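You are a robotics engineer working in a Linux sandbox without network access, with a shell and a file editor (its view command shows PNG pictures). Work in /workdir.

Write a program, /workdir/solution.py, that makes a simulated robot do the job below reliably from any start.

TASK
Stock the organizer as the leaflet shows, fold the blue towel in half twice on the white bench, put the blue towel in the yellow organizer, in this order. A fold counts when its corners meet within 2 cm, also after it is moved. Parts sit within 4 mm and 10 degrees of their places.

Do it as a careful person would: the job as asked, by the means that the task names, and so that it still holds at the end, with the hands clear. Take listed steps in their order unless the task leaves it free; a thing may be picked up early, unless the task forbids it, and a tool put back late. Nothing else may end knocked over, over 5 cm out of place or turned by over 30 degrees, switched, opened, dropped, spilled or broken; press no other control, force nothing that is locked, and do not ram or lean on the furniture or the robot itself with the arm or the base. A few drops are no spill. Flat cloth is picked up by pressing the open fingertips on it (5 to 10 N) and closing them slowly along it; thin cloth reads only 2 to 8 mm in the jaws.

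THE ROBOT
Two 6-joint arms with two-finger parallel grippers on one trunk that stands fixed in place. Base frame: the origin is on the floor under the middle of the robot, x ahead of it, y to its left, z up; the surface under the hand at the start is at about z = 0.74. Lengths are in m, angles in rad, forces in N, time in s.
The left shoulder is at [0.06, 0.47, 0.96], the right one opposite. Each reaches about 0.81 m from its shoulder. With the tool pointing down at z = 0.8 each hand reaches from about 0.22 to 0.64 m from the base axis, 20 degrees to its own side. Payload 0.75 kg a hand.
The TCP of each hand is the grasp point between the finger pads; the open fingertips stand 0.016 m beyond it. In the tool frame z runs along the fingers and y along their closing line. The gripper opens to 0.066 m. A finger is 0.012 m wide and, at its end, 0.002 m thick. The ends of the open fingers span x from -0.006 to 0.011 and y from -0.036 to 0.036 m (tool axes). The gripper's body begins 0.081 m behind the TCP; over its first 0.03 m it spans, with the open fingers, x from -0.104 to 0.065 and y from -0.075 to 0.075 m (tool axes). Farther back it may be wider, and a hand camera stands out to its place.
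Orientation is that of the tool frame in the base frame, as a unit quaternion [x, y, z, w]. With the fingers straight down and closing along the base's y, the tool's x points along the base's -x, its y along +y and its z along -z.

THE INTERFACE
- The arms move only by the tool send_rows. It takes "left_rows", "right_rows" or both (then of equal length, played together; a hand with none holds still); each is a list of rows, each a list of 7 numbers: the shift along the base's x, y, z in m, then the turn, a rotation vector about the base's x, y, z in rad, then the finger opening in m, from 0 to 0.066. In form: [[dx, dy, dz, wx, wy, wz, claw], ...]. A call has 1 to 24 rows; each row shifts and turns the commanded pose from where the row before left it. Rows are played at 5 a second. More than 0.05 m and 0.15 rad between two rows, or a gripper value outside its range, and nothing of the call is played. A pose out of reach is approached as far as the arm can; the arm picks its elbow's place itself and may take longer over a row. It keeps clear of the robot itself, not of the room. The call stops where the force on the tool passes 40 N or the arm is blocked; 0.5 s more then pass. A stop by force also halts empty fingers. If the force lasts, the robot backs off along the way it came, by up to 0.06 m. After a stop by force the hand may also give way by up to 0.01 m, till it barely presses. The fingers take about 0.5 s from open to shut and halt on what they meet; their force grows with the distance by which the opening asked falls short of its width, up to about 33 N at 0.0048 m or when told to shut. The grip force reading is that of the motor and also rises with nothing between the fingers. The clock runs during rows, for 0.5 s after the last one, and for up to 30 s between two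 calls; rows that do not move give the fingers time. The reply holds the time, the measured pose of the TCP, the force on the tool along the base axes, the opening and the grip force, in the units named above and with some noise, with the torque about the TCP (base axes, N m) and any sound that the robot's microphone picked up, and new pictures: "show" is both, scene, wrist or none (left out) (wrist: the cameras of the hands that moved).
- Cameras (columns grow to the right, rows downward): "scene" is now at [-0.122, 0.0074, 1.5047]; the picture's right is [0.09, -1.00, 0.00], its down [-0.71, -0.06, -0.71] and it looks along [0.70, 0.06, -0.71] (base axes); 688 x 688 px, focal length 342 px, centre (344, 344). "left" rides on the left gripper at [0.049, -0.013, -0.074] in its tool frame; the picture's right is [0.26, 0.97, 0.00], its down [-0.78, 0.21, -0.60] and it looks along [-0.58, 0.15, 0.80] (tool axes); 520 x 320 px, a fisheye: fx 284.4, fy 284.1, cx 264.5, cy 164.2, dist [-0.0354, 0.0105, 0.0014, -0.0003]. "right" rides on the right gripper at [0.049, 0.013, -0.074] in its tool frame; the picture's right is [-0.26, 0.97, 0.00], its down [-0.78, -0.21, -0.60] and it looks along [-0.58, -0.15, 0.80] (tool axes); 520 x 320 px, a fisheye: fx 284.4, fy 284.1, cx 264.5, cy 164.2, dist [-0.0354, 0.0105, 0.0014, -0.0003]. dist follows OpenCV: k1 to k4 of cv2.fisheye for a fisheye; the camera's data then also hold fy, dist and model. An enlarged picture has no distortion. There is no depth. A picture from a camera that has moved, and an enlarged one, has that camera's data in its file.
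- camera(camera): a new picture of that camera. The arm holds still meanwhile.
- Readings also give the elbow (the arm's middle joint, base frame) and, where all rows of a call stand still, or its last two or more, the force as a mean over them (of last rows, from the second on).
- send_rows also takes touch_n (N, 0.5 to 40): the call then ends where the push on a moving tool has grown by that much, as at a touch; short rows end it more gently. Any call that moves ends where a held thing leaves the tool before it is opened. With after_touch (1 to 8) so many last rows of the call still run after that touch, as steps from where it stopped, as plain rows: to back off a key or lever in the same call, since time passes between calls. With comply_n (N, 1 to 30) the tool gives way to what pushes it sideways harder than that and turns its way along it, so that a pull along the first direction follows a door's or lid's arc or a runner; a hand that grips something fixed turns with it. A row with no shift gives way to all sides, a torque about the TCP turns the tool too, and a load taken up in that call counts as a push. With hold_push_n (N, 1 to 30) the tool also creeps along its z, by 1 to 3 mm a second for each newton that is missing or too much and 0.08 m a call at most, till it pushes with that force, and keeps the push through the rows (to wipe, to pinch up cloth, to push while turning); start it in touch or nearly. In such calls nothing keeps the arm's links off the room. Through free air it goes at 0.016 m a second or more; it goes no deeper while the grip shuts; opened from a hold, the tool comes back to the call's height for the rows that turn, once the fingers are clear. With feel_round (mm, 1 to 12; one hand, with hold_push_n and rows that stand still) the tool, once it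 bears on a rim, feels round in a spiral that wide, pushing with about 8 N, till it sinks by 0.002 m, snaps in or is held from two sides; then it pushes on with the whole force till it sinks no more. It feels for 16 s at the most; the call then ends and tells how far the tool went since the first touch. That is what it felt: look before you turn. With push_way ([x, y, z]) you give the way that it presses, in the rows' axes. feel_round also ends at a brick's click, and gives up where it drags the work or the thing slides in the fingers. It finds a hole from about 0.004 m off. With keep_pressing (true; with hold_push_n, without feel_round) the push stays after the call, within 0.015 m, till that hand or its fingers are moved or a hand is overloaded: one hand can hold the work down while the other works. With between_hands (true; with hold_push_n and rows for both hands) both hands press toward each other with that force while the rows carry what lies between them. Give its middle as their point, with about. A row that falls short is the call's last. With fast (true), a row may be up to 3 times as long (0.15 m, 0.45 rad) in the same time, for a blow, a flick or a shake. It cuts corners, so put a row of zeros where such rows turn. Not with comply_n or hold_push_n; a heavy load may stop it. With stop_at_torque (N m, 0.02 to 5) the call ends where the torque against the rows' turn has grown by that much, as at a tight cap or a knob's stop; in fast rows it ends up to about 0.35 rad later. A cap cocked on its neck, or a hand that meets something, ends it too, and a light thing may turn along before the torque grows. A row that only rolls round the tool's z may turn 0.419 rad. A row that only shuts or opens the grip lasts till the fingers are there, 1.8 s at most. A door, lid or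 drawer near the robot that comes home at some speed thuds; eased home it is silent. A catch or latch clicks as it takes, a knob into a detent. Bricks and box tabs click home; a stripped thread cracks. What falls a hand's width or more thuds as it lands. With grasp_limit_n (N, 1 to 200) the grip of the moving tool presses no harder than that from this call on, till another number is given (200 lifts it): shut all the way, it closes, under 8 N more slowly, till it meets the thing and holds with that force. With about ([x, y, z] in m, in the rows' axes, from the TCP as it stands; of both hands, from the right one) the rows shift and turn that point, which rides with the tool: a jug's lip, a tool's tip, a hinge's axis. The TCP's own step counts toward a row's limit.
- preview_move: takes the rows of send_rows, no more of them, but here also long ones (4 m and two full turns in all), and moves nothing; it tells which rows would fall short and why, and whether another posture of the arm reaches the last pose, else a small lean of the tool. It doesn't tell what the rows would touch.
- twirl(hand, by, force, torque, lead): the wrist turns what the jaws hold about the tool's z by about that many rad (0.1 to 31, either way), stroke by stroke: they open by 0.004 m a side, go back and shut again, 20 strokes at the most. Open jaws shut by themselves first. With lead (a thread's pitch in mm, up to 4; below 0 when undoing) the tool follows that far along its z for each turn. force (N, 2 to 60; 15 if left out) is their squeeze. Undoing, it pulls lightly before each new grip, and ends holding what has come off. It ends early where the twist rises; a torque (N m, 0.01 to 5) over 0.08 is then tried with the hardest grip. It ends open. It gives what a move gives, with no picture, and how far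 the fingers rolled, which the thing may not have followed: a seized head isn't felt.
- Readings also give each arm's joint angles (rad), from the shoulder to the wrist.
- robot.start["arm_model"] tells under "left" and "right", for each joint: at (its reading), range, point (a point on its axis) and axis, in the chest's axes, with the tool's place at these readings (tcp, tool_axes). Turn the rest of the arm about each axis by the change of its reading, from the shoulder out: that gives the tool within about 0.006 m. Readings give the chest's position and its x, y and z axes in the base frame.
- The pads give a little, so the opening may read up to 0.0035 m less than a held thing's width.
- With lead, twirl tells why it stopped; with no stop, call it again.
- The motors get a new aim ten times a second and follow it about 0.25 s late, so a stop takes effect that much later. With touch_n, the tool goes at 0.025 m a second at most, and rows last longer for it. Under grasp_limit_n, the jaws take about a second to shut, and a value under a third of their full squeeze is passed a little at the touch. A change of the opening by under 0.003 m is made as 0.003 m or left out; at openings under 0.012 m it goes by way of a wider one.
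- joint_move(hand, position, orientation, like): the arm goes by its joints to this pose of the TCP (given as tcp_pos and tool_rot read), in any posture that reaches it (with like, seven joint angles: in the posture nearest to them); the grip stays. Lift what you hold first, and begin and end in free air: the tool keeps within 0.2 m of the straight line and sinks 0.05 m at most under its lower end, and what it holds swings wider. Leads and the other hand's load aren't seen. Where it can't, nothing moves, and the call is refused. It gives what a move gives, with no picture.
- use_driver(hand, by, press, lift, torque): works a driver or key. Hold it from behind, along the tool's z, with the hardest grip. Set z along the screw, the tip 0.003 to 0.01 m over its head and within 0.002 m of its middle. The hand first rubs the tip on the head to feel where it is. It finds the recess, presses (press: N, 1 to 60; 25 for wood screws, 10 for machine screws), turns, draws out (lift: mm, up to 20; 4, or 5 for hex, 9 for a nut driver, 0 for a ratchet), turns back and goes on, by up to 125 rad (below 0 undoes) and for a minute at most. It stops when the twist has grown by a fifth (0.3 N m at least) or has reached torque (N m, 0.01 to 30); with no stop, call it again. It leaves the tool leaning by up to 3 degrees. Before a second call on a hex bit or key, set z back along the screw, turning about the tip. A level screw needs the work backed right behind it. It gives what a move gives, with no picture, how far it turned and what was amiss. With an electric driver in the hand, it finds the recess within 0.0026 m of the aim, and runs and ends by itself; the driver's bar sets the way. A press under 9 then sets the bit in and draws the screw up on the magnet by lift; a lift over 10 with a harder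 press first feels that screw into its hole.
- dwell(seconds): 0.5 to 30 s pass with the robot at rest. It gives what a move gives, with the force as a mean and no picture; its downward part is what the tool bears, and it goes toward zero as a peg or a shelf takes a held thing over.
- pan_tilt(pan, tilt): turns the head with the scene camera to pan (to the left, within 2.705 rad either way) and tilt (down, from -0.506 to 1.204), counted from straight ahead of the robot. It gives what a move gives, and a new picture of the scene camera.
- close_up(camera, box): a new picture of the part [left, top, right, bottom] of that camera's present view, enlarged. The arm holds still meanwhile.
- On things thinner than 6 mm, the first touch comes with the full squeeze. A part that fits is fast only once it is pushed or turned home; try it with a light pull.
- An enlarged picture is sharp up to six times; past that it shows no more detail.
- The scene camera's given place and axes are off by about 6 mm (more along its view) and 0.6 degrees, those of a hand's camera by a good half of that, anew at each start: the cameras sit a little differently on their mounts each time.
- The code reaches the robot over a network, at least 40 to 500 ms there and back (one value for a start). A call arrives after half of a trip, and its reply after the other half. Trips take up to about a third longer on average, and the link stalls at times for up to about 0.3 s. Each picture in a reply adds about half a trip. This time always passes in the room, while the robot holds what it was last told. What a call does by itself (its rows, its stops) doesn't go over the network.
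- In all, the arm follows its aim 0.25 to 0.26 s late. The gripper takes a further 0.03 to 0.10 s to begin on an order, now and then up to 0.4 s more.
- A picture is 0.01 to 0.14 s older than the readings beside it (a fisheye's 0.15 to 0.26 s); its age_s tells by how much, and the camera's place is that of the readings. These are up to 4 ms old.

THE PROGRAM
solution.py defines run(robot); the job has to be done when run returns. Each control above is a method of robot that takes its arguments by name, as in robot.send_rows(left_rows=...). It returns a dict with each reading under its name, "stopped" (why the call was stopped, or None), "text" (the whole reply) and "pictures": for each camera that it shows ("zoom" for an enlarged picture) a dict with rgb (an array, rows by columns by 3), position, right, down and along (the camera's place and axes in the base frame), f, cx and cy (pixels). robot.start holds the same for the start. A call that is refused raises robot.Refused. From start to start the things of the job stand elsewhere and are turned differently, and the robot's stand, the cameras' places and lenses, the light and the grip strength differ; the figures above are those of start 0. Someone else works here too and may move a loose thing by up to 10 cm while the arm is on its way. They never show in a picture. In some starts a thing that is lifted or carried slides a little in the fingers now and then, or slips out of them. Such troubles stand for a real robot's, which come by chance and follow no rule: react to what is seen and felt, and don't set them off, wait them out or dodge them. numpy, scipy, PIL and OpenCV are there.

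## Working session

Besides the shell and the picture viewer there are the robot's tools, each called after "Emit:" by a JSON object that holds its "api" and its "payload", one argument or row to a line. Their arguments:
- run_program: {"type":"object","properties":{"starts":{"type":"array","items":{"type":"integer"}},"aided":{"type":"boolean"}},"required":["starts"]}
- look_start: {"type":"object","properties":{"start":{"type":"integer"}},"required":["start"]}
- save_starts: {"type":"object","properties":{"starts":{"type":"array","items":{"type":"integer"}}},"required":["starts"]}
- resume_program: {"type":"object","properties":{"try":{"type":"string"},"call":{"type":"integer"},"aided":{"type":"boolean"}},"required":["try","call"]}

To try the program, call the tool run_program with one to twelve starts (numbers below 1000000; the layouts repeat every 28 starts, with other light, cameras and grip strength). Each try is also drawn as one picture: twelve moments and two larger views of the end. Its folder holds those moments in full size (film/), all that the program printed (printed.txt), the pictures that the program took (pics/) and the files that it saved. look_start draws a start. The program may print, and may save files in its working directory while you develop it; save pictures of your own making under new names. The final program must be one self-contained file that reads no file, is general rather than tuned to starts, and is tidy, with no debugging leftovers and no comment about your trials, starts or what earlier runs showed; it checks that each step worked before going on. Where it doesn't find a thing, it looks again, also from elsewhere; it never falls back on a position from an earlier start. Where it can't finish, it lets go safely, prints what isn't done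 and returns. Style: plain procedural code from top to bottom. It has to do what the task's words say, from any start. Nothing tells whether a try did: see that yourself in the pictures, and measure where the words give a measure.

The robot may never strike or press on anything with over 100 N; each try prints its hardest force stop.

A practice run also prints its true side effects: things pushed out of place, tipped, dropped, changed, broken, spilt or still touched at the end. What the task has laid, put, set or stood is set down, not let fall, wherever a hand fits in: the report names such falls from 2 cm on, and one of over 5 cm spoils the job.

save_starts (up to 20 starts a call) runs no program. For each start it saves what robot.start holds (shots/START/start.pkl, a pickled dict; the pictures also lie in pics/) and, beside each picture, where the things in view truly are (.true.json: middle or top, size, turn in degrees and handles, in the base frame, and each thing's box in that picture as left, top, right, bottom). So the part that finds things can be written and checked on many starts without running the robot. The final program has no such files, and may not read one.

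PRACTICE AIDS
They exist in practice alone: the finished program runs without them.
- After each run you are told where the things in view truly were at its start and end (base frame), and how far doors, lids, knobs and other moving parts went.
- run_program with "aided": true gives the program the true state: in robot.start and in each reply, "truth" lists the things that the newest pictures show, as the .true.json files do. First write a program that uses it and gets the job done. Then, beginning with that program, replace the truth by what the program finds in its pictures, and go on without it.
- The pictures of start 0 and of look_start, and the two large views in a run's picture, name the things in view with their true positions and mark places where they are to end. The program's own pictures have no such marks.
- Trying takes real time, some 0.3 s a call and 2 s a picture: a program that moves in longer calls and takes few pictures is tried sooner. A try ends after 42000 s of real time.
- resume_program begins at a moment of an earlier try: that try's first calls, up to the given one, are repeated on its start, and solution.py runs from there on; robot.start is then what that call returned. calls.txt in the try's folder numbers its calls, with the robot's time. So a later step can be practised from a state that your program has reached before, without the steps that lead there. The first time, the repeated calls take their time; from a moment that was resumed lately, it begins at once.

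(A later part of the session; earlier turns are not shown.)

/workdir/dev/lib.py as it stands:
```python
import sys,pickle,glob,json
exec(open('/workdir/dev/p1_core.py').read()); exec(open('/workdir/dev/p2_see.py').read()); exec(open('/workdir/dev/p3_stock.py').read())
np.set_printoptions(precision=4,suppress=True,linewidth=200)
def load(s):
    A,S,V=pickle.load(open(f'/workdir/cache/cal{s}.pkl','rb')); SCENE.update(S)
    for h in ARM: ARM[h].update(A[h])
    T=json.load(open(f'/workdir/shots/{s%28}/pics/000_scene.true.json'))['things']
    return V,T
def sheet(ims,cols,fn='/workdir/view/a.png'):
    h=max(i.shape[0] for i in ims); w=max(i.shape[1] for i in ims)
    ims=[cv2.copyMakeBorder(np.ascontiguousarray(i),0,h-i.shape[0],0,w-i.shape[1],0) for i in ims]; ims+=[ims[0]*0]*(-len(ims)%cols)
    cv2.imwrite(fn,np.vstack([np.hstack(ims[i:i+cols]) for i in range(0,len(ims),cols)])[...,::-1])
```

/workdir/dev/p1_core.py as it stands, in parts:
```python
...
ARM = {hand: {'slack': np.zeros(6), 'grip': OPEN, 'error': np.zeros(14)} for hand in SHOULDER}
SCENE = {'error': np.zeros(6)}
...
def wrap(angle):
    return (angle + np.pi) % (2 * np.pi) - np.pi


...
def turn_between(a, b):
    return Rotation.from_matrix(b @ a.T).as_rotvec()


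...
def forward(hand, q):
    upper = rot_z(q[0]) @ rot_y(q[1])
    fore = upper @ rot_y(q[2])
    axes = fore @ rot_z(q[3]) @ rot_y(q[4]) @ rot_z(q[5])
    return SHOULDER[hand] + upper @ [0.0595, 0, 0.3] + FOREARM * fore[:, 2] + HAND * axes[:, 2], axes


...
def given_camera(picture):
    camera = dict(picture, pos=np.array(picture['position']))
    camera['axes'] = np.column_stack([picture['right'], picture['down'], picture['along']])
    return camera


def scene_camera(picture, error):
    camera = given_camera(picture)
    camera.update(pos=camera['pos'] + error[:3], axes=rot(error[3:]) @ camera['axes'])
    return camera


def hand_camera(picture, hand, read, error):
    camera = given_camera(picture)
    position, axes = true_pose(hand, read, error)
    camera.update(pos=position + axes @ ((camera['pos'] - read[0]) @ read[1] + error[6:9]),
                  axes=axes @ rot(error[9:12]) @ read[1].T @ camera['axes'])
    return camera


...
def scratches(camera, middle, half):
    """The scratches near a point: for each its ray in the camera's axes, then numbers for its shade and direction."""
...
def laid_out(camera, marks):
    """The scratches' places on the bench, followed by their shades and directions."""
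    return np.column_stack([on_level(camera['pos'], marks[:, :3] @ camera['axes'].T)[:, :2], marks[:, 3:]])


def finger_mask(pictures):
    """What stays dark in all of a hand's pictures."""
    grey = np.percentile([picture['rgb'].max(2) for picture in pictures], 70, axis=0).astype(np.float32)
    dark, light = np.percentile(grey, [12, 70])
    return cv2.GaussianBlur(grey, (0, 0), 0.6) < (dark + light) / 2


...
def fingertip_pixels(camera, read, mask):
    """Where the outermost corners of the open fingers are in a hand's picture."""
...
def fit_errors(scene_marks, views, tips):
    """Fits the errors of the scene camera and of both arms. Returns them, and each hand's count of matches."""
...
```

```bash
cd /workdir; cat > dev/an6.py <<'E'
exec(open('/workdir/dev/lib.py').read())
s=sys.argv[1]
D=pickle.load(open(f'/workdir/runs/020_start{s}/data.pkl','rb'))
print(D['views']['left'][3][0]['right'],D['views']['left'][3][0]['position'],D['views']['left'][3][1][0])
print(D['start'].keys())
print(D['start']['arm_model']['right'])
for tag,t,d in D['sys'][:42]:
    out=f'{tag:6s}{t:6.1f} '
    for h in ['left','right']:
        C,q,j=d[h]; j=np.array(j)[[0,1,3,4,5,6]]
        sg=np.array([-1,1,1,-1,1,-1]) if h=='left' else np.ones(6)
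        jj=j*sg; 
        if tag=='pose' and t<80: globals()['off'+h]=np.round((q-jj)/ (np.pi/2))*np.pi/2
        out+=' | '+' '.join('%4.0f'%v for v in wrap(C-jj-globals()['off'+h])*1e3)
    print(out)
print(offleft,offright)
E
python3 dev/an6.py 0
```

```text
[-0.2041  0.9638 -0.1715] [0.6757 0.5064 0.9229] [0.7605 0.52   0.8969]
dict_keys(['stopped', 'text', 'time', 'left_tcp_pos', 'left_tool_rot', 'left_wrist_force', 'left_moment', 'left_grip_width', 'left_gripper_force', 'left_joint angles', 'left_elbow', 'right_tcp_pos', 'right_tool_rot', 'right_wrist_force', 'right_moment', 'right_grip_width', 'right_gripper_force', 'right_joint angles', 'right_elbow', 'chest position', 'chest axes', 'head pan, tilt', 'truth', 'arm_model'])
{'at': [0.91001, 0.31678, 0.0, 1.1678, 0.00035, 1.66871, 0.90635], 'range': [[-3.05433, 3.05433], [-1.81514, 1.22173], [0.0, 0.0], [0.03491, 3.10669], [-3.05433, 3.05433], [-1.8326, 2.19911], [-3.05433, 3.05433]], 'point': [[0.06, -0.47, -0.0481], [0.06, -0.47, 0.0], [0.06, -0.47, 0.0], [0.1521, -0.3516, 0.2665], [0.2744, -0.1942, 0.2838], [0.3355, -0.1156, 0.2924], [0.3347, -0.1165, 0.1877]], 'axis': [[0.0, 0.0, 1.0], [-0.7895, 0.6137, 0.0], [0.0, 0.0, 0.0], [-0.7895, 0.6137, 0.0], [0.6114, 0.7866, 0.0863], [-0.7895, 0.6137, 0.0004], [-0.0074, -0.0088, -0.9999]], 'slides': [False, False, False, False, False, False, False], 'tcp': [0.3341, -0.1173, 0.0927], 'tool_axes': [[-1.0, -0.0029, 0.0066], [-0.003, 1.0, -0.0088], [-0.0066, -0.0088, -0.9999]]}
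pose    71.0  |   -1   -1    2   -0   -1   -0 |   -1    0    1    0   -1    1
long    72.6  |   -7    2   13   -0    2    5 |   -7   39   16    9   -5  -10
wait    73.9  |   -8    2   10   -0    2    3 |   -7   39   14    9   -6  -10
wait    75.7  |   -8    2    8   -0   -0    3 |   -7   37   14    9   -6  -10
wait    78.4  |   -8   -0    8   -0   -0    3 |   -7   37   12    9   -6  -10
wait    83.2  |   -8   -0    6   -2   -0    3 |   -8   36   10    9   -8  -10
long    84.8  |   -5  -34   -3   -7   -7    7 |   -5   -5    8    0  -18  -10
wait    86.1  |   -5  -32   -1   -7   -7    7 |   -3   -2   10    0  -17  -10
wait    87.8  |   -5  -32   -0   -7   -5    7 |   -3   -2   11    0  -17   -8
wait    90.6  |   -5  -30    2   -7   -5    7 |   -1    0   11    0  -15   -8
wait    95.4  |   -3  -29    2   -7   -3    7 |   -1    2   13    0  -15   -8
small   96.5  |   -6  -24    9   -1   -1    4 |    1    7   18    2  -11   -6
small   97.5  |   -4  -19    7   -3    1    6 |   -3   12   18    4   -9   -8
small   98.4  |   -4  -14    8   -1    3    6 |   -6   17   16    6   -7   -9
small   99.4  |   -5   -7   10    1    5    6 |   -7   22   17    7   -9   -9
small  100.4  |   -3   -2   11   -4   -2    8 |   -5   27   21    3   -7   -7
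small  101.4  |   -8   -0   15   -2   -0    5 |   -3   32   15    5   -6   -5
back   102.4  |   -9  -12    3   -4   -7    3 |   -5   20    5    3   -8   -9
back   103.4  |   -7  -24   -2   -6   -6    5 |   -7    8    7    1  -10  -11
back   104.4  |   -6  -35   -0   -8   -8    6 |   -6   -1    2   -1  -11   -9
back   105.4  |   -8  -33   -2   -4   -6    4 |   -8   -4    4    4  -13  -11
pose   108.3  |   -0   -6    9   -1   -3    0 |    1   -6    7   -1   -2    3
long   109.9  |    3   -2   21    8   -3    3 |   12   -4   21   -3   -5   18
wait   111.2  |    1   -4   18    8   -3    1 |   12   -4   18   -4   -5   18
wait   113.0  |    1   -4   18    8   -3    1 |   12   -5   16   -4   -5   18
wait   115.8  |    1   -4   16    8   -3    1 |   12   -5   16   -4   -5   18
wait   120.5  |    1   -5   15    6   -3    1 |   12   -7   16   -4   -5   18
long   122.1  |   -2  -41   -2   -2   -7   -4 |    8  -48   10   -6  -17   10
wait   123.4  |   -2  -41    2   -2   -7   -2 |    8  -48   14   -6  -16   10
wait   125.2  |   -0  -39    3   -2   -7   -2 |    8  -46   15   -6  -16   10
wait   127.9  |   -0  -37    5   -2   -7   -2 |    8  -45   17   -6  -16   10
wait   132.7  |   -0  -36    9   -2   -7   -2 |   10  -43   19   -6  -16   10
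small  133.7  |   -0  -31   14    1   -6   -2 |   12  -38   24   -4  -14   12
small  134.7  |    2  -26   19    3   -8    0 |   11  -33   29   -2  -13   12
small  135.6  |    1  -19   24    5   -8    1 |   13  -28   34   -7  -13   12
small  136.6  |    1  -14   25    7  -11    1 |   11  -23   34   -5  -13   12
small  137.6  |    3   -9   18    1   -9    3 |   11  -18   32   -3  -13   14
small  138.6  |   -0   -4   21    3  -10    1 |   10  -13   33   -1  -12   15
back   139.6  |   -2  -18   11    4  -12   -1 |    8  -25   26   -3  -16   13
back   140.5  |   -3  -30    8    1   -9   -4 |    6  -37   39   -5  -23   11
back   141.5  |   -1  -42    6    4  -11   -3 |    9  -49   39   -7  -25   10
back   142.7  |   -3  -48   17    2  -15   -5 |    7  -61   31   -4  -20   10
[ 0. -0.  0. -0. -0. -0.] [-0. -0.  0. -0. -0.  0.]
```

```bash
cd /workdir; cat > dev/an7.py <<'E'
exec(open('/workdir/dev/lib.py').read())
for s in (0,1,7):
  D=pickle.load(open(f'/workdir/runs/020_start{s}/data.pkl','rb'))
  for h in ARM:
    E=[]
    for tag,t,d in D['sys'][:-4]:
        C,q,j=d[h]; j=np.array(j)[[0,1,3,4,5,6]]*(np.array([-1,1,1,-1,1,-1]) if h=='left' else 1)
        p,A=forward(h,q); p2,A2=forward(h,j)
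        E.append(np.r_[(p-p2)*1e3,turn_between(A2,A)*1e3])
    E=np.array(E); print(s,h,E.mean(0).round(2),E.std(0).round(2))
D=pickle.load(open(f'/workdir/runs/020_start0/data.pkl','rb'))
for tag,t,d in D['sys'][21:42]:
    C,q,j=d['right']; print(tag,t,(forward('right',q)[0]*1e3).round(1),(forward('right',C)[0]*1e3).round(1),j)
E
python3 dev/an7.py; grep -n "stop" -i runs/020_start1/printed.txt runs/020_start1/log.txt | head -3; sed -n 1,400p runs/020_start1/calls.txt | grep -v -E "send_rows$|dwell$|close_up$|pan_tilt$" | head
```

```text
0 left [ 0.13  0.01  0.09  0.07 -1.1   0.96] [0.23 0.28 0.36 0.87 1.4  1.13]
0 right [ 0.1   0.04  0.04  0.07 -0.82 -0.7 ] [0.23 0.37 0.38 0.97 1.41 1.36]
1 left [ 0.07 -0.01 -0.03 -0.08 -0.75  1.03] [0.23 0.34 0.33 1.   1.35 1.09]
1 right [ 0.09 -0.01 -0.02  0.19 -0.63 -0.71] [0.21 0.29 0.39 1.08 1.33 1.01]
7 left [ 0.09 -0.04 -0.06 -0.13 -0.54  0.61] [0.22 0.35 0.32 1.02 1.19 1.23]
7 right [ 0.1   0.11  0.02 -0.06 -0.84 -0.47] [0.22 0.34 0.35 1.17 1.27 1.12]
pose 108.3 [ 560.4 -448.   959. ] [ 559.  -447.5  959.8] [0.044, 0.513, 0.0, 1.169, 0.002, 1.442, 0.045]
long 109.9 [ 537.7 -426.5  918.5] [ 532.7 -421.7  914.2] [0.073, 0.571, 0.0, 1.215, 0.044, 1.485, 0.07]
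wait 111.2 [ 536.9 -426.2  917.4] [ 532.7 -421.7  914.2] [0.073, 0.571, 0.0, 1.218, 0.045, 1.485, 0.07]
wait 113.0 [ 536.5 -425.8  916.9] [ 532.7 -421.7  914.2] [0.073, 0.572, 0.0, 1.22, 0.045, 1.485, 0.07]
wait 115.8 [ 536.1 -425.8  916.2] [ 532.7 -421.7  914.2] [0.073, 0.572, 0.0, 1.22, 0.045, 1.485, 0.07]
wait 120.5 [ 535.8 -425.8  915.3] [ 532.7 -421.7  914.2] [0.073, 0.574, 0.0, 1.22, 0.045, 1.485, 0.07]
long 122.1 [ 557.6 -450.   938.8] [ 559.  -447.5  959.8] [0.037, 0.555, 0.0, 1.166, 0.007, 1.457, 0.038]
wait 123.4 [ 558.6 -450.3  940.3] [ 559.  -447.5  959.8] [0.037, 0.555, 0.0, 1.162, 0.007, 1.456, 0.038]
wait 125.2 [ 559.1 -450.4  941.4] [ 559.  -447.5  959.8] [0.037, 0.553, 0.0, 1.161, 0.007, 1.456, 0.038]
wait 127.9 [ 559.7 -450.5  942.5] [ 559.  -447.5  959.8] [0.037, 0.552, 0.0, 1.159, 0.007, 1.456, 0.038]
wait 132.7 [ 560.4 -450.9  943.9] [ 559.  -447.5  959.8] [0.035, 0.55, 0.0, 1.157, 0.007, 1.456, 0.038]
small 133.7 [ 560.4 -450.9  944.2] [ 557.4 -446.2  955.8] [0.035, 0.55, 0.0, 1.157, 0.007, 1.456, 0.038]
small 134.7 [ 560.1 -449.4  944.4] [ 555.7 -444.9  951.8] [0.038, 0.55, 0.0, 1.157, 0.007, 1.457, 0.04]
small 135.6 [ 559.5 -447.6  944.5] [ 553.9 -443.6  947.9] [0.038, 0.55, 0.0, 1.157, 0.014, 1.459, 0.042]
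small 136.6 [ 557.6 -446.   942.8] [ 552.2 -442.3  944. ] [0.042, 0.55, 0.0, 1.162, 0.014, 1.461, 0.044]
small 137.6 [ 555.7 -445.7  941. ] [ 550.4 -441.   940.1] [0.044, 0.55, 0.0, 1.169, 0.014, 1.463, 0.044]
small 138.6 [ 554.7 -444.1  940.2] [ 548.5 -439.7  936.2] [0.047, 0.55, 0.0, 1.173, 0.014, 1.464, 0.045]
back 139.6 [ 555.5 -443.7  941. ] [ 552.2 -440.9  945.6] [0.047, 0.55, 0.0, 1.168, 0.014, 1.466, 0.045]
back 140.5 [ 560.4 -443.6  948.2] [ 555.7 -442.1  955. ] [0.047, 0.55, 0.0, 1.143, 0.014, 1.471, 0.045]
back 141.5 [ 563.1 -445.9  952.1] [ 559.  -443.3  964.6] [0.042, 0.55, 0.0, 1.131, 0.014, 1.471, 0.044]
back 142.7 [ 565.4 -446.5  953.2] [ 562.  -444.6  974.3] [0.042, 0.55, 0.0, 1.127, 0.009, 1.464, 0.042]
```

```bash
cd /workdir; for s in 7 0; do grep -E "rim|aimed| in |holes| end" runs/019_start$s/log.txt | awk '{$1="";printf "%s%s", $0, ($2=="end"?"\n":"")}' | sed -e 's/  */ /g' | cut -c1-230; done
```

```text
 MOVE 1.5 in brass nipple right cost 1.4 tilt 0.00 hole holes 0.38 [1.4, -1.2, 0.0] rim [0.2, -1.7, 24.7] aimed [-0.7, -0.6, 21.9] in [-0.2, 0.3, 14.5] [1.4 4.4 5. ] end [0.1, 1.4, 4.9] [-2.2 -0.4 4.5]
 MOVE 2 in brass nipple right cost 0.1 tilt 0.00 hole holes 0.41 [-0.9, 1.7, 0.0] rim [0.6, -0.2, 26.1] aimed [0.3, 0.1, 22.4] in [0.1, 1.6, 16.0] [0.4 0.8 5.5] end [0.1, 1.6, 3.8] [2.3 3.3 4.1]
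 MOVE 2.5 in brass nipple right cost 0.2 tilt 0.15 hole holes 0.44 [-0.1, -0.3, 0.0] rim [-0.4, -0.3, 26.4] aimed [-0.4, -0.3, 26.4] in [-0.7, -0.8, 12.4] [1.2 0.8 3.8] end [-0.7, -0.2, 3.9] [2.2 0.2 6. ]
 MOVE 3 in brass nipple right cost 0.1 tilt 0.00 hole holes 0.43 [-0.8, -1.1, 0.0] rim [0.5, -0.1, 27.9] aimed [0.0, -0.2, 27.5] in [-1.0, -0.3, 10.6] [2.2 0.8 3.8] end [-0.9, -0.2, 3.9] [4.2 4. 4. ]
 MOVE 3.5 in brass nipple right cost 0.1 tilt 0.00 hole holes 0.34 [0.5, 0.6, 0.0] rim [1.2, -1.0, 27.5] aimed [-0.2, 0.4, 26.4] in [-0.3, 1.2, 12.7] [3.3 2.4 4.2] end [-0.9, -0.0, 4.3] [2. 2. 3.9]
 MOVE 4 in brass nipple right cost 0.1 tilt 0.00 hole holes 0.33 [-0.3, 0.4, 0.0] rim [1.3, -1.9, 24.5] aimed [-1.2, -0.3, 21.4] in [0.7, 1.4, 16.8] [1.3 1.4 4. ] rim [-0.2, -0.0, 19.9] aimed [-0.2, -0.0, 19.9] in [-0.8, -0.7, 15.
 MOVE 1.5 in black nipple right cost 3.0 tilt 0.30 hole holes 0.39 [0.9, -0.5, 0.0] rim [-1.0, -0.9, 21.3] aimed [-0.3, 0.3, 21.9] in [-0.1, -0.5, 15.5] [3.9 7.1 3.4] end [0.1, 0.0, 5.2] [-2.9 -3.6 4.8]
 MOVE 2 in black nipple right cost 0.7 tilt 0.15 hole holes 0.32 [-1.5, 0.5, 0.0] rim [0.2, -1.9, 22.1] aimed [-0.4, 0.3, 20.1] in [0.4, 1.0, 17.7] [4.3 4.6 4.4] rim [1.1, 1.2, 23.8] aimed [-0.8, -0.0, 25.3] in [-1.3, -1.8, 15.1] 
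 MOVE 2.5 in black nipple right cost 0.5 tilt 0.15 hole holes 0.23 [-1.3, -0.5, 0.0] rim [-0.3, -2.1, 21.2] aimed [-0.1, -0.1, 20.2] in [-0.7, -0.5, 12.6] [6.8 6.8 2.7] end [-1.5, 0.3, 7.2] [ -9.8 -12.2 0.9]
 MOVE 3 in black nipple right cost 0.6 tilt 0.15 hole holes 0.20 [0.1, -0.8, 0.0] rim [0.8, -0.4, 25.4] aimed [-0.2, -0.1, 22.3] in [1.3, 1.4, 15.6] [-2.8 -2.4 2. ] end [1.4, 1.5, 5.3] [4.2 4.8 3.4]
 MOVE 3.5 in black nipple right cost 1.3 tilt 0.42 hole holes 0.06 [0.0, 0.0, 0.0] rim [0.8, -1.4, 26.9] aimed [0.1, -0.0, 27.8] in [1.0, 0.3, 16.9] [5.4 4. 3.8] rim [1.0, 1.0, 26.9] aimed [0.1, -0.5, 25.6] in [-0.8, -0.9, 13.9] [
 MOVE 4 in black nipple right cost 0.4 tilt 0.00 hole holes 0.13 [0.0, 0.0, 0.0] rim [-0.7, -1.1, 22.7] aimed [-0.3, 0.6, 22.1] in [-1.5, 0.1, 16.0] [-6.7 -5.1 1.3] rim [1.9, 0.1, 25.4] aimed [-1.0, -0.0, 27.7] in [-1.6, 0.2, 12.1
 MOVE 1.5 in brass nipple right cost 3.0 tilt 0.30 hole holes 0.27 [-2.3, 1.1, 0.0] rim [-1.4, -2.2, 23.2] aimed [-1.1, 0.1, 20.8] in [-0.2, 1.4, 18.0] [1.8 4.3 3.7] rim [0.1, 1.0, 18.6] aimed [0.5, 0.6, 22.6] in [-0.5, 0.4, 15.9]
 MOVE 2 in brass nipple right cost 0.7 tilt 0.30 hole holes 0.28 [0.1, -0.5, 0.0] rim [-0.2, -0.7, 28.3] aimed [-0.1, 0.4, 26.5] in [0.6, 0.9, 14.5] [0.5 2.1 3.7] end [0.7, 0.6, 3.7] [2.2 4.3 4.2]
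 MOVE 2.5 in brass nipple right cost 0.1 tilt 0.00 hole holes 0.31 [1.1, 1.1, 0.0] rim [-0.4, -0.9, 27.5] aimed [2.0, 0.1, 23.5] in [3.7, 1.5, 17.1] [-0.6 1.4 6.5] rim [0.9, 2.3, 21.4] aimed [-0.4, 0.1, 22.0] in [-0.8, -0.6, 16.1]
 MOVE 3 in brass nipple right cost 0.1 tilt 0.00 hole holes 0.28 [-0.2, -0.2, 0.0] rim [1.2, 0.1, 26.0] aimed [0.3, -0.0, 24.5] in [0.1, -0.2, 16.1] [ 0.9 -0.8 8.5] rim [-1.7, 1.5, 18.3] aimed [0.3, -0.2, 22.5] in [-0.6, -1.3, 14.
 MOVE 3.5 in brass nipple right cost 1.6 tilt 0.55 hole holes 0.31 [0.6, -3.2, 0.0] rim [-1.6, 1.9, 26.4] aimed [0.2, -0.0, 23.6] in [3.3, 3.5, 18.0] [-0.9 -2.2 8.7] rim [-1.5, -1.7, 18.7] aimed [-1.3, 0.5, 22.5] in [-1.3, -0.6, 1
 MOVE 4 in brass nipple right cost 0.1 tilt 0.00 hole holes 0.20 [-0.8, -1.0, 0.0] rim [0.1, 0.3, 26.3] aimed [0.1, 0.3, 26.3] in [2.8, 4.8, 17.5] [ 4.4 7.5 10.8] rim [-1.7, -2.6, 17.4] aimed [-0.2, 0.4, 18.0] in [1.3, 2.7, 17.3] 
 MOVE 1.5 in black nipple right cost 3.0 tilt 0.42 hole holes 0.27 [0.0, 2.8, 0.0] rim [0.6, -3.1, 24.9] aimed [-0.1, -0.0, 20.7] in [0.4, 1.0, 16.8] [1.9 5.4 3.2] rim [1.5, 2.9, 25.2] aimed [-0.2, -0.3, 26.0] in [0.1, -0.9, 12.8]
 MOVE 2 in black nipple right cost 1.1 tilt 0.30 hole holes 0.23 [1.9, 0.9, 0.0] rim [0.4, -1.8, 21.7] aimed [-0.7, 1.1, 23.1] in [-0.2, -0.5, 14.4] [ -7. -10.7 3. ] end [0.6, 0.1, 4.8] [2.4 4.7 4.1]
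 MOVE 2.5 in black nipple right cost 0.6 tilt 0.15 hole holes 0.30 [-0.1, 0.1, 0.0] rim [0.7, -0.4, 26.9] aimed [0.5, 0.0, 25.9] in [0.8, 1.2, 16.5] [-1.8 -5. 10.3] rim [-0.7, -0.6, 15.9] aimed [0.5, 0.0, 17.3] in [0.3, 1.8, 13.7]
 MOVE 3 in black nipple right cost 0.4 tilt 0.00 hole holes 0.19 [1.4, 0.8, 0.0] rim [-0.3, -1.9, 25.7] aimed [-0.3, -0.2, 25.2] in [-1.6, -2.3, 12.0] [-6.3 -7.7 1.4] end [-1.0, -1.4, 4.7] [-4.6 -6.6 1.9]
 MOVE 3.5 in black nipple right cost 0.4 tilt 0.00 hole holes 0.28 [0.7, 0.2, 0.0] rim [1.4, -1.8, 26.5] aimed [0.5, 1.6, 22.4] in [2.7, 4.0, 17.5] [2.6 1.8 6.3] rim [0.5, -0.6, 21.1] aimed [-0.2, 0.8, 23.9] in [-1.6, -2.1, 12.0] 
 MOVE 4 in black nipple right cost 0.3 tilt 0.00 hole holes 0.13 [0.0, 0.0, 0.0] rim [-0.2, -0.9, 24.1] aimed [-0.4, -1.3, 18.3] in [1.1, 1.4, 17.8] [2.4 2.7 8.5] rim [-0.8, 1.7, 21.9] aimed [-1.1, 1.5, 28.3] in [-1.4, 1.8, 17.7] 
```

```bash
cd /workdir; cat > dev/an8.py <<'E'
exec(open('/workdir/dev/lib.py').read())
import time
def prep(s):
    D=pickle.load(open(f'/workdir/runs/020_start{s}/data.pkl','rb')); SCENE.update(D['scene'])
    sm=np.vstack([scratches(c,(0.58,y),0.38) for c,y in zip(SCENE['bench'],(0.5,0.05,-0.38))])
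    views={h:[] for h in ARM}; tips={}
    for h in ARM:
        for pic,read in D['views'][h]:
            c=given_camera(pic); views[h].append((pic,read,scratches(c,c['pos']+0.15*c['axes'][:,2],0.36)))
        ARM[h]['fingers']=finger_mask([v[0] for v in views[h]])
        tips[h]=fingertip_pixels(given_camera(views[h][0][0]),views[h][0][1],ARM[h]['fingers'])
    return D,sm,views,tips
if __name__=='__main__':
  for s in (0,1,7):
    D,sm,views,tips=prep(s); t=time.time()
    E,m=fit_errors(sm,views,tips); print(s,m,len(sm),'t',round(time.time()-t,1))
    A,S,V=pickle.load(open(f'/workdir/cache/cal{s}.pkl','rb'))
    print(' scene',(E['scene']*1e3).round(1),'old',(S['error']*1e3).round(1))
    M=laid_out(scene_camera(SCENE['picture'],E['scene']),sm); tree=cKDTree(M)
    for h in ARM:
        print(' ',h,(E[h]*1e3).round(1)); print('   old',(A[h]['error']*1e3).round(1))
        o=''
        for pic,read,mk in views[h]:
            if not len(mk): o+=' -'; continue
            L=laid_out(hand_camera(pic,h,read,E[h]),mk); g,n=tree.query(L); ok=g<0.005; d=(L-M[n])[ok,:2]*1e3
            o+=' %d/%d(%.1f,%.1f)'%(ok.sum(),len(mk),*(np.median(d,0) if ok.sum() else (0,0)))
        print('   ',o)
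    pickle.dump((E,sm,views,tips),open(f'/workdir/cache/wide{s}.pkl','wb'))
E
python3 dev/an8.py; cat runs/020_start1/printed.txt | head -5 | cut -c1-300
```

```text
0 {'left': np.int64(135), 'right': np.int64(46)} 111 t 7.6
 scene [-3.7  0.2 -0.3  3.4 -8.1 -7.6] old [-1.2 -0.1  1.3  4.1 -5.6 -6.7]
  left [  5.4   3.9  -7.3 -42.4 -55.9  -9.4   0.1  -1.   -2.7   0.5  -2.1  -1.1  -0.9  -1.4]
   old [  8.4   3.5  -9.4 -43.4 -53.1  -5.3  -0.7  -0.9  -1.7   1.2  -0.3  -1.9  -0.6   4.2]
     12/17(0.2,-0.5) 18/25(-0.2,0.3) 12/18(-0.3,-0.4) 5/8(1.3,0.1) 13/16(-0.5,0.4) 9/11(-0.8,0.2) 18/20(0.3,-0.1) 12/32(-0.3,-0.3) 5/20(0.2,-0.4) 12/17(0.5,-0.1) 13/54(-0.0,0.1) 4/31(-0.1,0.6) 9/12(-0.3,-0.8) 10/16(-0.1,0.3)
  right [-30.4 -14.7  15.3  59.  -20.8  12.   -3.8   0.2  -1.7  -5.1  -1.6  -1.5   6.8  15.2]
   old [-29.4  -4.3   7.5  58.3 -22.2   8.8  -3.7   0.6  -2.7  -5.4   0.3  -0.8   0.6   6.5]
     6/10(-0.2,-0.8) 7/21(0.1,0.4) 1/3(-1.1,-0.9) 1/4(0.1,-2.3) 6/11(0.1,0.1) 2/4(0.7,0.9) 4/23(-0.4,-0.2) 8/22(0.4,-0.4) 4/8(0.4,-0.1) 0/4(0.0,0.0) 5/14(0.0,-0.2) 1/1(-0.9,0.9) 3/4(-0.8,0.1) 8/13(0.2,0.7)
1 {'left': np.int64(176), 'right': np.int64(66)} 120 t 6.8
 scene [ 3.   3.2 -9.   4.1 -1.4 -0.9] old [ 3.   2.2 -9.2  4.9 -1.3 -1.4]
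  left [-12.8  -3.7   6.4   7.9  -3.6  30.8  -2.6  -0.2  -2.5   4.7   7.8  -0.1   0.9  10.5]
   old [-12.6  -2.1   5.4   6.8  -4.4  32.8  -2.3  -0.8  -3.1   3.1   7.1  -0.7   1.8   2.9]
     20/22(-0.3,-0.2) 12/14(-0.0,0.1) 11/13(-0.2,0.1) 7/10(-0.0,-0.3) 10/11(0.2,0.3) 9/10(-0.6,0.2) 20/22(0.3,0.1) 17/18(-0.1,0.2) 15/17(0.5,-0.3) 18/18(0.2,0.1) 9/46(0.0,-0.3) 10/33(0.1,-0.1) 15/25(0.1,-0.3) 14/15(-0.1,-0.5)
  right [-14.8  -9.4  15.7  26.6  35.6 -44.3  -3.1  -1.4   2.4  -4.9  -0.3   0.5  11.7   2.7]
   old [-16.7 -10.4  16.5  27.3  36.5 -44.4  -3.2  -1.9   2.6  -8.   -0.1  -0.   12.8   1. ]
     7/21(0.1,-0.2) 6/32(0.4,0.2) 11/24(0.3,0.3) 11/11(0.2,0.5) 7/28(0.1,0.2) 1/1(0.2,-0.5) 2/9(0.2,-1.5) 4/26(-0.1,-1.3) 2/14(-1.1,0.6) 7/12(-0.7,-0.1) 9/29(-0.1,0.2) 5/6(-1.3,0.3) 2/9(-0.3,-0.7) 9/20(-0.1,0.7)
7 {'left': np.int64(112), 'right': np.int64(60)} 128 t 6.6
 scene [-5.6  6.2 12.4 -3.7 -5.4 -5.6] old [-7.8  8.5 11.2 -5.3 -7.8 -4.7]
  left [-22.6   9.4 -11.7  67.2  34.  -26.5   4.    1.9   0.5  -0.5  -0.7  -3.6  -4.4  -6.6]
   old [-21.2   1.2  -1.8  68.   30.6 -30.1   3.1   2.3   1.3   0.2   2.2  -2.1  -1.3   3.8]
     16/23(-0.1,-0.0) 8/10(-0.3,0.0) 5/5(0.0,-0.5) 5/5(-0.2,-1.4) 12/13(0.3,-0.1) 7/13(0.2,0.5) 14/19(-0.0,0.4) 16/17(0.0,0.3) 11/15(0.6,0.2) 16/21(-0.1,0.4) 9/14(-0.5,-0.1) 2/9(1.0,-1.1) 6/22(0.0,0.3) 12/14(0.1,-0.2)
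  right [ 18.6   4.4  -3.6 -54.7  20.1 -24.1  -3.3   2.4   2.1   2.5   7.1   0.4   4.5  -8.8]
   old [ 19.5   0.1  -1.6 -53.3  19.  -24.7  -3.9   2.6   2.    2.4   8.7  -0.1   0.7   0.2]
     6/12(0.4,0.0) 6/26(-0.1,-0.1) 6/14(-0.2,0.2) 8/9(0.2,0.4) 9/20(-0.0,-0.3) 3/5(-0.1,-0.3) 3/12(-0.3,-0.8) 6/34(-0.5,0.7) 5/10(-0.5,0.1) 3/11(-0.0,0.1) 5/12(-0.2,-0.5) 2/3(0.1,0.4) 4/7(0.2,0.0) 7/12(0.2,-0.2)
```

```bash
cd /workdir; cat dev/e6.py dev/kv.py dev/mock.py; python3 - <<'E'
import pickle,glob
K=pickle.load(open(sorted(glob.glob('/workdir/runs/019_start0/k*_stuck.pkl'))[3],'rb'))
for t in K['truth'][:5]: print(t)
E
```

```text
def run(robot):
    V = cached_calibrate(robot)
    WHITE.update(scene=white_of(SCENE['bench']), left=white_of(V['left']), right=white_of(V['right']))
    find_bench([read_view(c, 'scene') for c in SCENE['bench']])
    H = cv2.dilate(ARM['right']['fingers'].astype(np.uint8), np.ones((5, 5)))
    look_over_bench(robot, [read_view(c, 'right', H) for c in V['right']])
    log('FOUND', ORGANIZER, LEAFLET, ['%.2f' % n.get('score', 0) for n in NIPPLES])
    for it in range(18):
        if not any(n['state'] == 'loose' for n in NIPPLES): break
        nipple, plan = next_move()
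        log('MOVE', nipple['name'], plan['hand'], 'cost %.1f' % plan['cost'], 'tilt %.2f' % np.arccos(min(1, -plan['pick'][1][2, 2])), 'hole' if plan['middle'] is None else plan['middle'])
        park(robot, 'left' if plan['hand'] == 'right' else 'right', height_map())
        held = take(robot, nipple, plan)
        if held is not None: put(robot, nipple, plan, held)
        if nipple['state'] == 'lost':
            log('LOST'); park(robot, plan['hand'], height_map()); look_over_bench(robot); log(nipple['state'], nipple['middle'])
    for h in ARM: park(robot, h, height_map())
    keep('final', 'right', scene_look(robot, (0.5, -0.1), 0.35), NIPPLES[0])
# kv.py RUN_start idx... : overlay the believed nipple and holes on kept views
exec(open('/workdir/dev/lib.py').read())
def kload(fn):
    K=pickle.load(open(fn,'rb')); WHITE.update(K['white']); ORGANIZER['pose']=K['org']
    for n,m in zip(NIPPLES,K['nipples']): n.update(m)
    K['view']=read_hand_view(K['cam'],K['hand'],K['pose'],K['width']) if K['cam']['rgb'].shape[0]<600 else read_view(K['cam'],'scene'); K['n']=NIPPLES[K['k']]; return K
def poly(im,cam,P,col,k,closed=True): cv2.polylines(im,[(((project(cam,P)+.5)*k-.5)*16).astype(np.int32)],closed,col,1,cv2.LINE_AA,4)
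def draw_nipple(im,cam,n,mid,ax,col,k):
    F=nipple_axes(cam['pos'],mid,ax)[0]; h=n['length']/2; R=n['radius']
    for r in (ring(h,R,range(0,360,10)),ring(h,n['bore'],range(0,360,10)),ring(-h,R,range(0,360,10))): poly(im,cam,mid+np.array(r)@F,col,k)
    for a in (-84,84): poly(im,cam,mid+np.array([ring(z,R,[a])[0] for z in np.linspace(-h,h,8)])@F,col,k,False)
def picture(K,k=1.5,held=None,org=None):
    cam=K['view']; im=cv2.resize((255*(cam['rgb']/255.)**0.7).astype(np.uint8),None,fx=k,fy=k,interpolation=cv2.INTER_CUBIC); n=K['n']; p,A=K['pose']; held=K['held'] if held is None else held
    for m in NIPPLES: poly(im,cam,on_organizer(m['place']+m['hole']*heading(np.linspace(0,6.283,40)).T,BLOCK,org),(0,0,255),k)
    if held is not None: draw_nipple(im,cam,n,p+A@held[0],A@held[1],(0,255,0),k)
    elif n['middle'] is not None: draw_nipple(im,cam,n,n['middle'],n['axis'],(255,0,0),k)
    return im
if __name__=='__main__' and sys.argv[0].endswith('kv.py'):
    ims=[]
    for i in sys.argv[2:]:
        fn=glob.glob(f'/workdir/runs/{sys.argv[1]}/k{int(i):03d}_*')[0]; im=picture(kload(fn)); cv2.putText(im,fn.split('/')[-1],(5,20),0,.7,(255,0,0),2); ims.append(im)
    sheet(ims,2)
# mock.py start : dry-runs solution.py with a kinematic robot and stored pictures (catches python errors / row limits)
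import sys,os,pickle,json,runpy,copy,glob,numpy as np,cv2
from scipy.spatial.transform import Rotation as Rot
s=int(sys.argv[1]); S=pickle.load(open(f'/workdir/shots/{s}/start.pkl','rb'))
S['truth']=json.load(open(f'/workdir/shots/{s}/pics/000_scene.true.json'))['things']+[{'name':'yellow organizer','top':[0.5,0,0.744],'yaw':-90}]
class Refused(Exception): pass
class Robot:
    Refused=Refused
    def __init__(s):
        s.start=S; s.t=0; s.n=0; s.pics=0
        s.P={h:[np.array(S[h+'_tcp_pos']),Rot.from_quat(S[h+'_tool_rot']),0.066] for h in('left','right')}
    def reply(s,show=()):
        s.n+=1
        if s.n>3000: raise SystemExit('too many calls')
        r={k:v for k,v in S.items() if k!='pictures'}; r.update(time=s.t,stopped=None,text='',pictures={})
        for h,(p,R,g) in s.P.items(): r.update({h+'_tcp_pos':list(p),h+'_tool_rot':list(R.as_quat()),h+'_grip_width':max(g,float(os.environ.get('W',0.002)))})
        for c in show:
            P=dict(S['pictures'][c]); s.pics+=1
            if c!='scene':
                M=s.P[c][1]*Rot.from_quat(S[c+'_tool_rot']).inv()
                P['position']=s.P[c][0]+M.apply(np.array(P['position'])-S[c+'_tcp_pos'])
                for k in('right','down','along'): P[k]=M.apply(np.array(P[k]))
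            r['pictures'][c]=P
        return r
    def send_rows(s,left_rows=None,right_rows=None,show=None,fast=False,**kw):
        bad=set(kw)-{'touch_n','hold_push_n','feel_round','grasp_limit_n','comply_n','push_way','after_touch','about','keep_pressing'}; assert not bad,bad
        json.dumps([left_rows,right_rows,kw]); hs=[]
        for h,rows in(('left',left_rows),('right',right_rows)):
            if rows is None: continue
            assert 1<=len(rows)<=24; hs.append(h); k=3 if fast else 1
            for r in rows:
                assert np.linalg.norm(r[:3])<=0.05*k and np.linalg.norm(r[3:6])<=0.15*k and 0<=r[6]<=0.066,r
                s.P[h]=[s.P[h][0]+r[:3],Rot.from_rotvec(r[3:6])*s.P[h][1],r[6]]
            n=len(rows)
        s.t+=0.2*n+0.8
        return s.reply({None:[],'none':[],'wrist':hs,'scene':['scene'],'both':hs+['scene']}[show])
    def pan_tilt(s,pan,tilt): return s.reply(['scene'])
    def camera(s,camera): return s.reply([camera])
    def dwell(s,seconds): s.t+=seconds; return s.reply()
    def close_up(s,camera,box):
        P=s.reply([camera])['pictures'][camera]; l,t,r,b=box; assert r>l>=0 and b>t>=0,box
        N=688 if camera=='scene' else 520; k=N/max(r-l,b-t)
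        P['rgb']=cv2.resize(P['rgb'][t:b,l:r],None,fx=k,fy=k,interpolation=cv2.INTER_CUBIC); P.update(f=P['f']*k,cx=(P['cx']-l)*k,cy=(P['cy']-t)*k); P.pop('dist',None); P.pop('fy',None)
        return {'pictures':{'zoom':P},'stopped':None,'text':'','truth':S['truth']}
d=f'/tmp/mock/999_start{s}'; os.system(f'rm -rf {d}; mkdir -p {d}'); os.chdir(d)
R=Robot(); runpy.run_path('/workdir/solution.py')['run'](R); print('mock ok: calls',R.n,'sim s',round(R.t),'pics',R.pics)
{'name': 'yellow organizer', 'centre': [0.462, 0.026, 0.755], 'size': [0.256, 0.33, 0.03], 'yaw': -81.0, 'tilt': 0, 'foot_top_z': [0.74, 0.77]}
{'name': 'brass pipe nipple', 'centre': [0.312, 0.098, 0.773], 'size': [0.021, 0.021, 0.038], 'yaw': -164.0, 'tilt': 63, 'foot_top_z': [0.751, 0.795]}
{'name': 'brass pipe nipple', 'centre': [0.32, 0.066, 0.769], 'size': [0.021, 0.021, 0.051], 'yaw': 156.0, 'tilt': 0, 'foot_top_z': [0.744, 0.795]}
{'name': 'brass pipe nipple', 'centre': [0.327, 0.026, 0.776], 'size': [0.021, 0.021, 0.064], 'yaw': 166.0, 'tilt': 0, 'foot_top_z': [0.744, 0.807]}
{'name': 'brass pipe nipple', 'centre': [0.333, -0.012, 0.801], 'size': [0.021, 0.021, 0.076], 'yaw': 45.0, 'tilt': 1, 'foot_top_z': [0.763, 0.84]}
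```

```bash
cd /workdir; python3 - <<'E'
import json,numpy as np
names=set()
for s in range(28):
    T=json.load(open(f'shots/{s}/pics/000_scene.true.json'))['things']
    names|={t['name'] for t in T}
    L=[t for t in T if 'leaf' in t['name']][0]
    if s<28: print(s,L.get('centre'),L.get('yaw'),L.get('tilt'),end=' | ')
print(names); print(L)
E
```

```text
Traceback (most recent call last):
  File "<stdin>", line 6, in <module>
IndexError: list index out of range
```

```bash
cd /workdir; python3 - <<'E'
import json,numpy as np
names=set()
for s in range(28):
    T=json.load(open(f'shots/{s}/pics/000_scene.true.json'))['things']
    names|={t['name'] for t in T}
print(names)
for t in T:
    if 'nipple' not in t['name']: print({k:v for k,v in t.items() if k!='box'})
E
sed -n 1,229p dev/p4_towel.py
```

```text
{'white bench', 'black pipe nipple', 'brass pipe nipple', 'blue towel', 'yellow organizer'}
{'name': 'yellow organizer', 'centre': [0.462, -0.046, 0.755], 'size': [0.256, 0.33, 0.03], 'yaw': -78.0, 'tilt': 0, 'foot_top_z': [0.74, 0.77]}
{'name': 'blue towel', 'centre': [0.497, 0.365, 0.755], 'corners': [[0.432, 0.429, 0.746], [0.431, 0.289, 0.757], [0.594, 0.313, 0.761], [0.574, 0.512, 0.741]], 'top_z': 0.795, 'own_corners': [[0.461, 0.36, 0.741], [0.455, 0.277, 0.768], [0.545, 0.287, 0.741], [0.574, 0.512, 0.741]], 'lies_open': 0.37}
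{'name': 'white bench', 'top': [0.595, 0.115, 0.74], 'size': [1.28, 0.68], 'yaw': -90.0}
{'name': 'yellow organizer', 'top': [0.516, -0.035, 0.744], 'size': [0.246, 0.212], 'yaw': -78.0}


# ---------------------------------------------------------------- seeing the towel

TOWEL = np.array([0.33, 0.295])
CLOTH = BENCH + 0.002
ROOM = {}


def is_blue(rgb):
    colour = cv2.GaussianBlur(rgb.astype(np.float32), (0, 0), 0.7)
    return (colour[..., 2] > 1.25 * colour[..., 0] + 4) & (colour[..., 2] > 1.05 * colour[..., 1])


def survey_room(organizer):
    """Finds the bench's near and left edges."""
    grid = level_grid((0.55, 0.55), 0.42, 0.004)
    colour = sample(SCENE['bench'][0], grid).astype(np.float32) + 1
    grey = colour.mean(2)
    pale = (np.ptp(colour, axis=2) < 0.33 * colour.max(2)) & (grey > 20)
    white = pale & (grey > 0.72 * np.percentile(grey[pale], 70)) | is_blue(colour)
    seen = grey > 1
    rows = white[:, 30:110].sum(1) > 0.5 * seen[:, 30:110].sum(1)
    columns = white[70:150].sum(0) > 0.5 * seen[70:150].sum(0)
    ROOM['near'] = grid[np.flatnonzero(~rows[:90]).max(initial=0) + 1, 0, 0]
    ROOM['left'] = grid[0, 80 + np.flatnonzero(~columns[80:]).min(initial=len(columns) - 81), 1]
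    ROOM['organizer'] = organizer
    ROOM['right'] = organizer['middle'][1] + np.abs(rot_z(organizer['yaw'])[1, :2]) @ [0.165, 0.128]


def room_at(points):
    """How far points are inside the free part of the bench."""
    x, y = points[..., 0], points[..., 1]
    leaflet = np.maximum(y - ROOM['right'] - 0.05, 0.62 - x)
    return np.min([x - ROOM['near'], ROOM['left'] - y, organizer_gap(points), leaflet], axis=0)


def towel_outline(camera):
    """The outline of the towel on the bench, counterclockwise in steps of 2 mm."""
    grid = level_grid((0.55, 0.42), 0.48, 0.001, CLOTH)
    blue = cv2.morphologyEx(is_blue(sample(camera, grid)).astype(np.uint8), cv2.MORPH_CLOSE, np.ones((3, 3)))
    contours = cv2.findContours(blue, cv2.RETR_EXTERNAL, cv2.CHAIN_APPROX_NONE)[0]
    contour = max(contours, key=cv2.contourArea, default=None)
    if contour is None or cv2.contourArea(contour) < 4000:
        return None
    points = grid[contour[:, 0, 1], contour[:, 0, 0], :2]
    points = (np.roll(points, 1, 0) + points + np.roll(points, -1, 0)) / 3
    if area_of(points) < 0:
        points = points[::-1]
    along = np.r_[0, np.cumsum(norm(np.diff(points, axis=0)))]
    return np.column_stack([np.interp(np.arange(0, along[-1], 0.002), along, points[:, k]) for k in (0, 1)])


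def cross(a, b):
    return a[..., 0] * b[..., 1] - a[..., 1] * b[..., 0]


def area_of(outline):
    return cross(outline, np.roll(outline, -1, 0)).sum() / 2


def centre_of(outline):
    ahead = np.roll(outline, -1, 0)
    return cross(outline, ahead) @ (outline + ahead) / (6 * area_of(outline))


def outline_corners(outline):
    """The points of the outline that can be taken between the fingers, with how much each is like a true corner."""
    ahead, behind = np.roll(outline, -14, 0) - outline, np.roll(outline, 14, 0) - outline
    angles = np.arctan2(cross(ahead, behind), (ahead * behind).sum(1)) % (2 * np.pi)
    found = []
    for index in np.argsort(angles):
        if angles[index] > 2.45:
            break
        if any(norm(outline[index] - other['point']) < 0.04 for other in found):
            continue
        straight = []
        for way in (1, -1):
            side = outline[(index + way * np.arange(2, 160)) % len(outline)]
            lengths = [n for n in range(8, 158, 6) if np.abs(cross(side[:n] - side[0], unit(side[n] - side[0]))).max() < 0.004]
            straight.append(0.002 * max(lengths, default=4))
        square = np.exp(-((angles[index] - np.pi / 2) / 0.6) ** 2)
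        found.append({'point': outline[index], 'inward': unit(unit(ahead[index]) + unit(behind[index])),
                      'angle': angles[index], 'straight': straight,
                      'quality': square * (0.4 + 0.3 * sum(min(length / 0.15, 1) for length in straight))})
    return found


def look_at_towel(robot):
    """Takes the hand out of the way and returns the scene camera's view and the towel's outline."""
    position, axes = tcp('left')
    move_through(robot, 'left', [(at(position, max(position[2], 0.86)), axes), parked('left')], 0.048)
    middle = at(ROOM.get('towel', (0.52, 0.4)), CLOTH)
    for half in (0.25, 0.36, 0.5):
        camera = scene_zoom(robot, middle, half)
        outline = towel_outline(camera)
        if outline is not None:
            middle = at(centre_of(outline), CLOTH)
            pixels = project(camera, np.column_stack([outline, np.full(len(outline), CLOTH)]))
            if pixels.min() > 4 and (pixels.max(0) < np.subtract(camera['rgb'].shape[1::-1], 5)).all():
                ROOM['towel'] = middle[:2]
                return camera, outline
    raise GiveUp('the towel is not to be seen')


# ---------------------------------------------------------------- handling cloth

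def tips_at(point, yaw, lean=0.0):
    """The left hand's pose with its fingertips level and at a point, leaning as little as its reach allows."""
    outward = np.sign(heading(yaw) @ (point - SHOULDER['left'])[:2])
    for tilt in lean + outward * np.arange(0, 0.72, 0.03):
        axes = tool(yaw, tilt)
        position = point - axes @ [0.0025 + 0.006 * np.clip(tilt / 0.1, -1, 1), 0, TIP]
        if reaches('left', position - 0.008 * UP, axes):
            return position, axes
    return None


def within_reach(points, yaws):
    """A quick form of tips_at for many points."""
    out = points - SHOULDER['left'][:2]
    along = np.abs(out[..., 0] * np.cos(yaws) + out[..., 1] * np.sin(yaws))
    across = np.sqrt(np.maximum(norm(out) ** 2 - along ** 2, 0))
    return (np.hypot(np.maximum(along - 0.125, 0), across) < REACH - 0.015) & (norm(out) > 0.2)


def easy_yaw(point, yaw):
    """Of the two yaws with the same closing line, the one nearer to the arm's own bearing."""
    outward = bearing(point[:2] - SHOULDER['left'][:2])
    return outward + wrap(2 * (yaw - outward)) / 2


def pinch(robot, point, yaw, opening=OPEN, force=7):
    """Presses the open fingertips down round a point and closes them. Tells whether they hold cloth."""
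    creep = 0.004 * unit(point - SHOULDER['left'][:2])
    pose = tips_at(at(point - creep, CLOTH), yaw)
    if pose is None:
        return False
    position, axes = pose
    move_through(robot, 'left', [(at(position, 0.84), axes)], 0.048, grip=opening)
    near = (position + 0.008 * UP, axes)
    follow(robot, {'left': line('left', tcp('left'), near, 0.03) + line('left', near, (position - 0.004 * UP, axes), 0.006)})
    hold_still(robot, 'left', [opening] * 3 + list(np.linspace(opening, 0, 6)[1:]) + [0], hold_push_n=force)
    ARM['left']['slack'][1] = 1
    move(robot, 'left', position + 0.012 * UP, axes, 0.008)
    return ARM['left']['width'] > 0.0008


def let_go(robot, opening=0.03):
    hold_still(robot, 'left', [opening])


def trail(hitch, body, way, lengths):
    """A flat thing is dragged by a point, its middle lying at body from there. Returns its turn and its travel."""
    arm = 1.2 * norm(body)
    before = wrap(bearing(-body) - way)
    after = 2 * np.arctan(np.tan(before / 2) * np.exp(-lengths / arm))
    travel = lengths + arm * np.log(np.cos(before / 2) ** 2 / np.cos(after / 2) ** 2)
    return after - before, travel


def possible_drags(hull, centre, corner):
    """For each drag by this corner that the room allows: its end, the towel's turn and the towel's travel."""
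    point, lengths, drags = corner['point'], np.arange(0.04, 0.42, 0.03), []
    grasp = point + 0.024 * corner['inward']
    yaw = easy_yaw(grasp, bearing(corner['inward']))
    if not within_reach(grasp, yaw) or organizer_gap(grasp) < 0.05 or room_at(grasp) < 0.015:
        return drags
    least = min(room_at(hull).min() - 0.01, 0.0)
    for way in bearing(point - centre) + np.radians(np.arange(-90, 91, 15)):
        turns, travels = trail(grasp, centre - grasp, way, lengths)
        ends = grasp + lengths[:, None] * heading(way)
        c, s = np.cos(turns)[:, None], np.sin(turns)[:, None]
        x, y = (hull - grasp).T
        hulls = ends[:, None] + np.stack([c * x - s * y, s * x + c * y], -1)
        fine = (room_at(hulls).min(1) > least - 0.02) & (room_at(ends) > 0.035) & within_reach(ends, yaw + turns)
        fine &= organizer_gap(ends) > 0.075
        for k in range(np.argmin(np.r_[fine, False])):
            drags.append({'grasp': grasp, 'yaw': yaw, 'end': ends[k], 'turn': turns[k], 'travel': travels[k], 'way': way,
                          'hull': hulls[k], 'body': centre - grasp})
    return drags


def carried(drag, points):
    return drag['end'] + (points - drag['grasp']) @ rot_z(drag['turn'])[:2, :2].T


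def plan_drag(outline, history):
    """The drag that pulls out the most cloth, also counting the best one that it leaves room for."""
    hull = cv2.convexHull(outline.astype(np.float32))[:, 0]
    hull = cv2.approxPolyDP(hull, 0.006, True)[:, 0].astype(float)
    centre, corners = centre_of(outline), outline_corners(outline)
    for corner in corners:
        out = unit(corner['point'] - centre)
        corner['short'] = max(norm(TOWEL) - np.ptp(hull @ out), 0)
        stale = sum(weight * max(out @ way, 0) ** 4 for way, weight in history)
        corner['worth'] = corner['quality'] / (1 + 3 * stale)

    def gain(corner, drag):
        return corner['worth'] * min(drag['travel'], 1.6 * corner['short'] + 0.02, 0.28) * (1 - 0.25 * abs(drag['turn']))

    best = (0, None)
    for corner in corners:
        drags = sorted(possible_drags(hull, centre, corner), key=lambda drag: -gain(corner, drag))
        for drag in drags[:12] + drags[12::6]:
            later = [0]
            for other in corners:
                if other is not corner and other['worth'] > 0.3 * max(c['worth'] for c in corners):
                    moved = dict(other, point=carried(drag, other['point']), inward=rot_z(drag['turn'])[:2, :2] @ other['inward'])
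                    later += [gain(other, d) for d in possible_drags(drag['hull'], carried(drag, centre), moved)]
            score = gain(corner, drag) + 0.6 * max(later) + 0.1 * min(room_at(drag['hull']).min(), 0)
            if score > best[0]:
                best = (score, drag)
    return best[1]


def drag_towel(robot, drag):
    if not pinch(robot, drag['grasp'], drag['yaw']):
        let_go(robot)
        return False
    length, path = norm(drag['end'] - drag['grasp']), []
    for gone in np.linspace(0, length, int(length / 0.025) + 2)[1:]:
        turn = trail(drag['grasp'], drag['body'], drag['way'], gone)[0]
        height = CLOTH + min(0.012, 0.004 + 0.2 * (length - gone))
        path.append(tips_at(at(drag['grasp'] + gone * heading(drag['way']), height), drag['yaw'] + turn))
    follow(robot, {'left': [pose for pose in path if pose is not None]})
    let_go(robot)
    ROOM['towel'] = carried(drag, drag['grasp'] + drag['body'])
    return True
```

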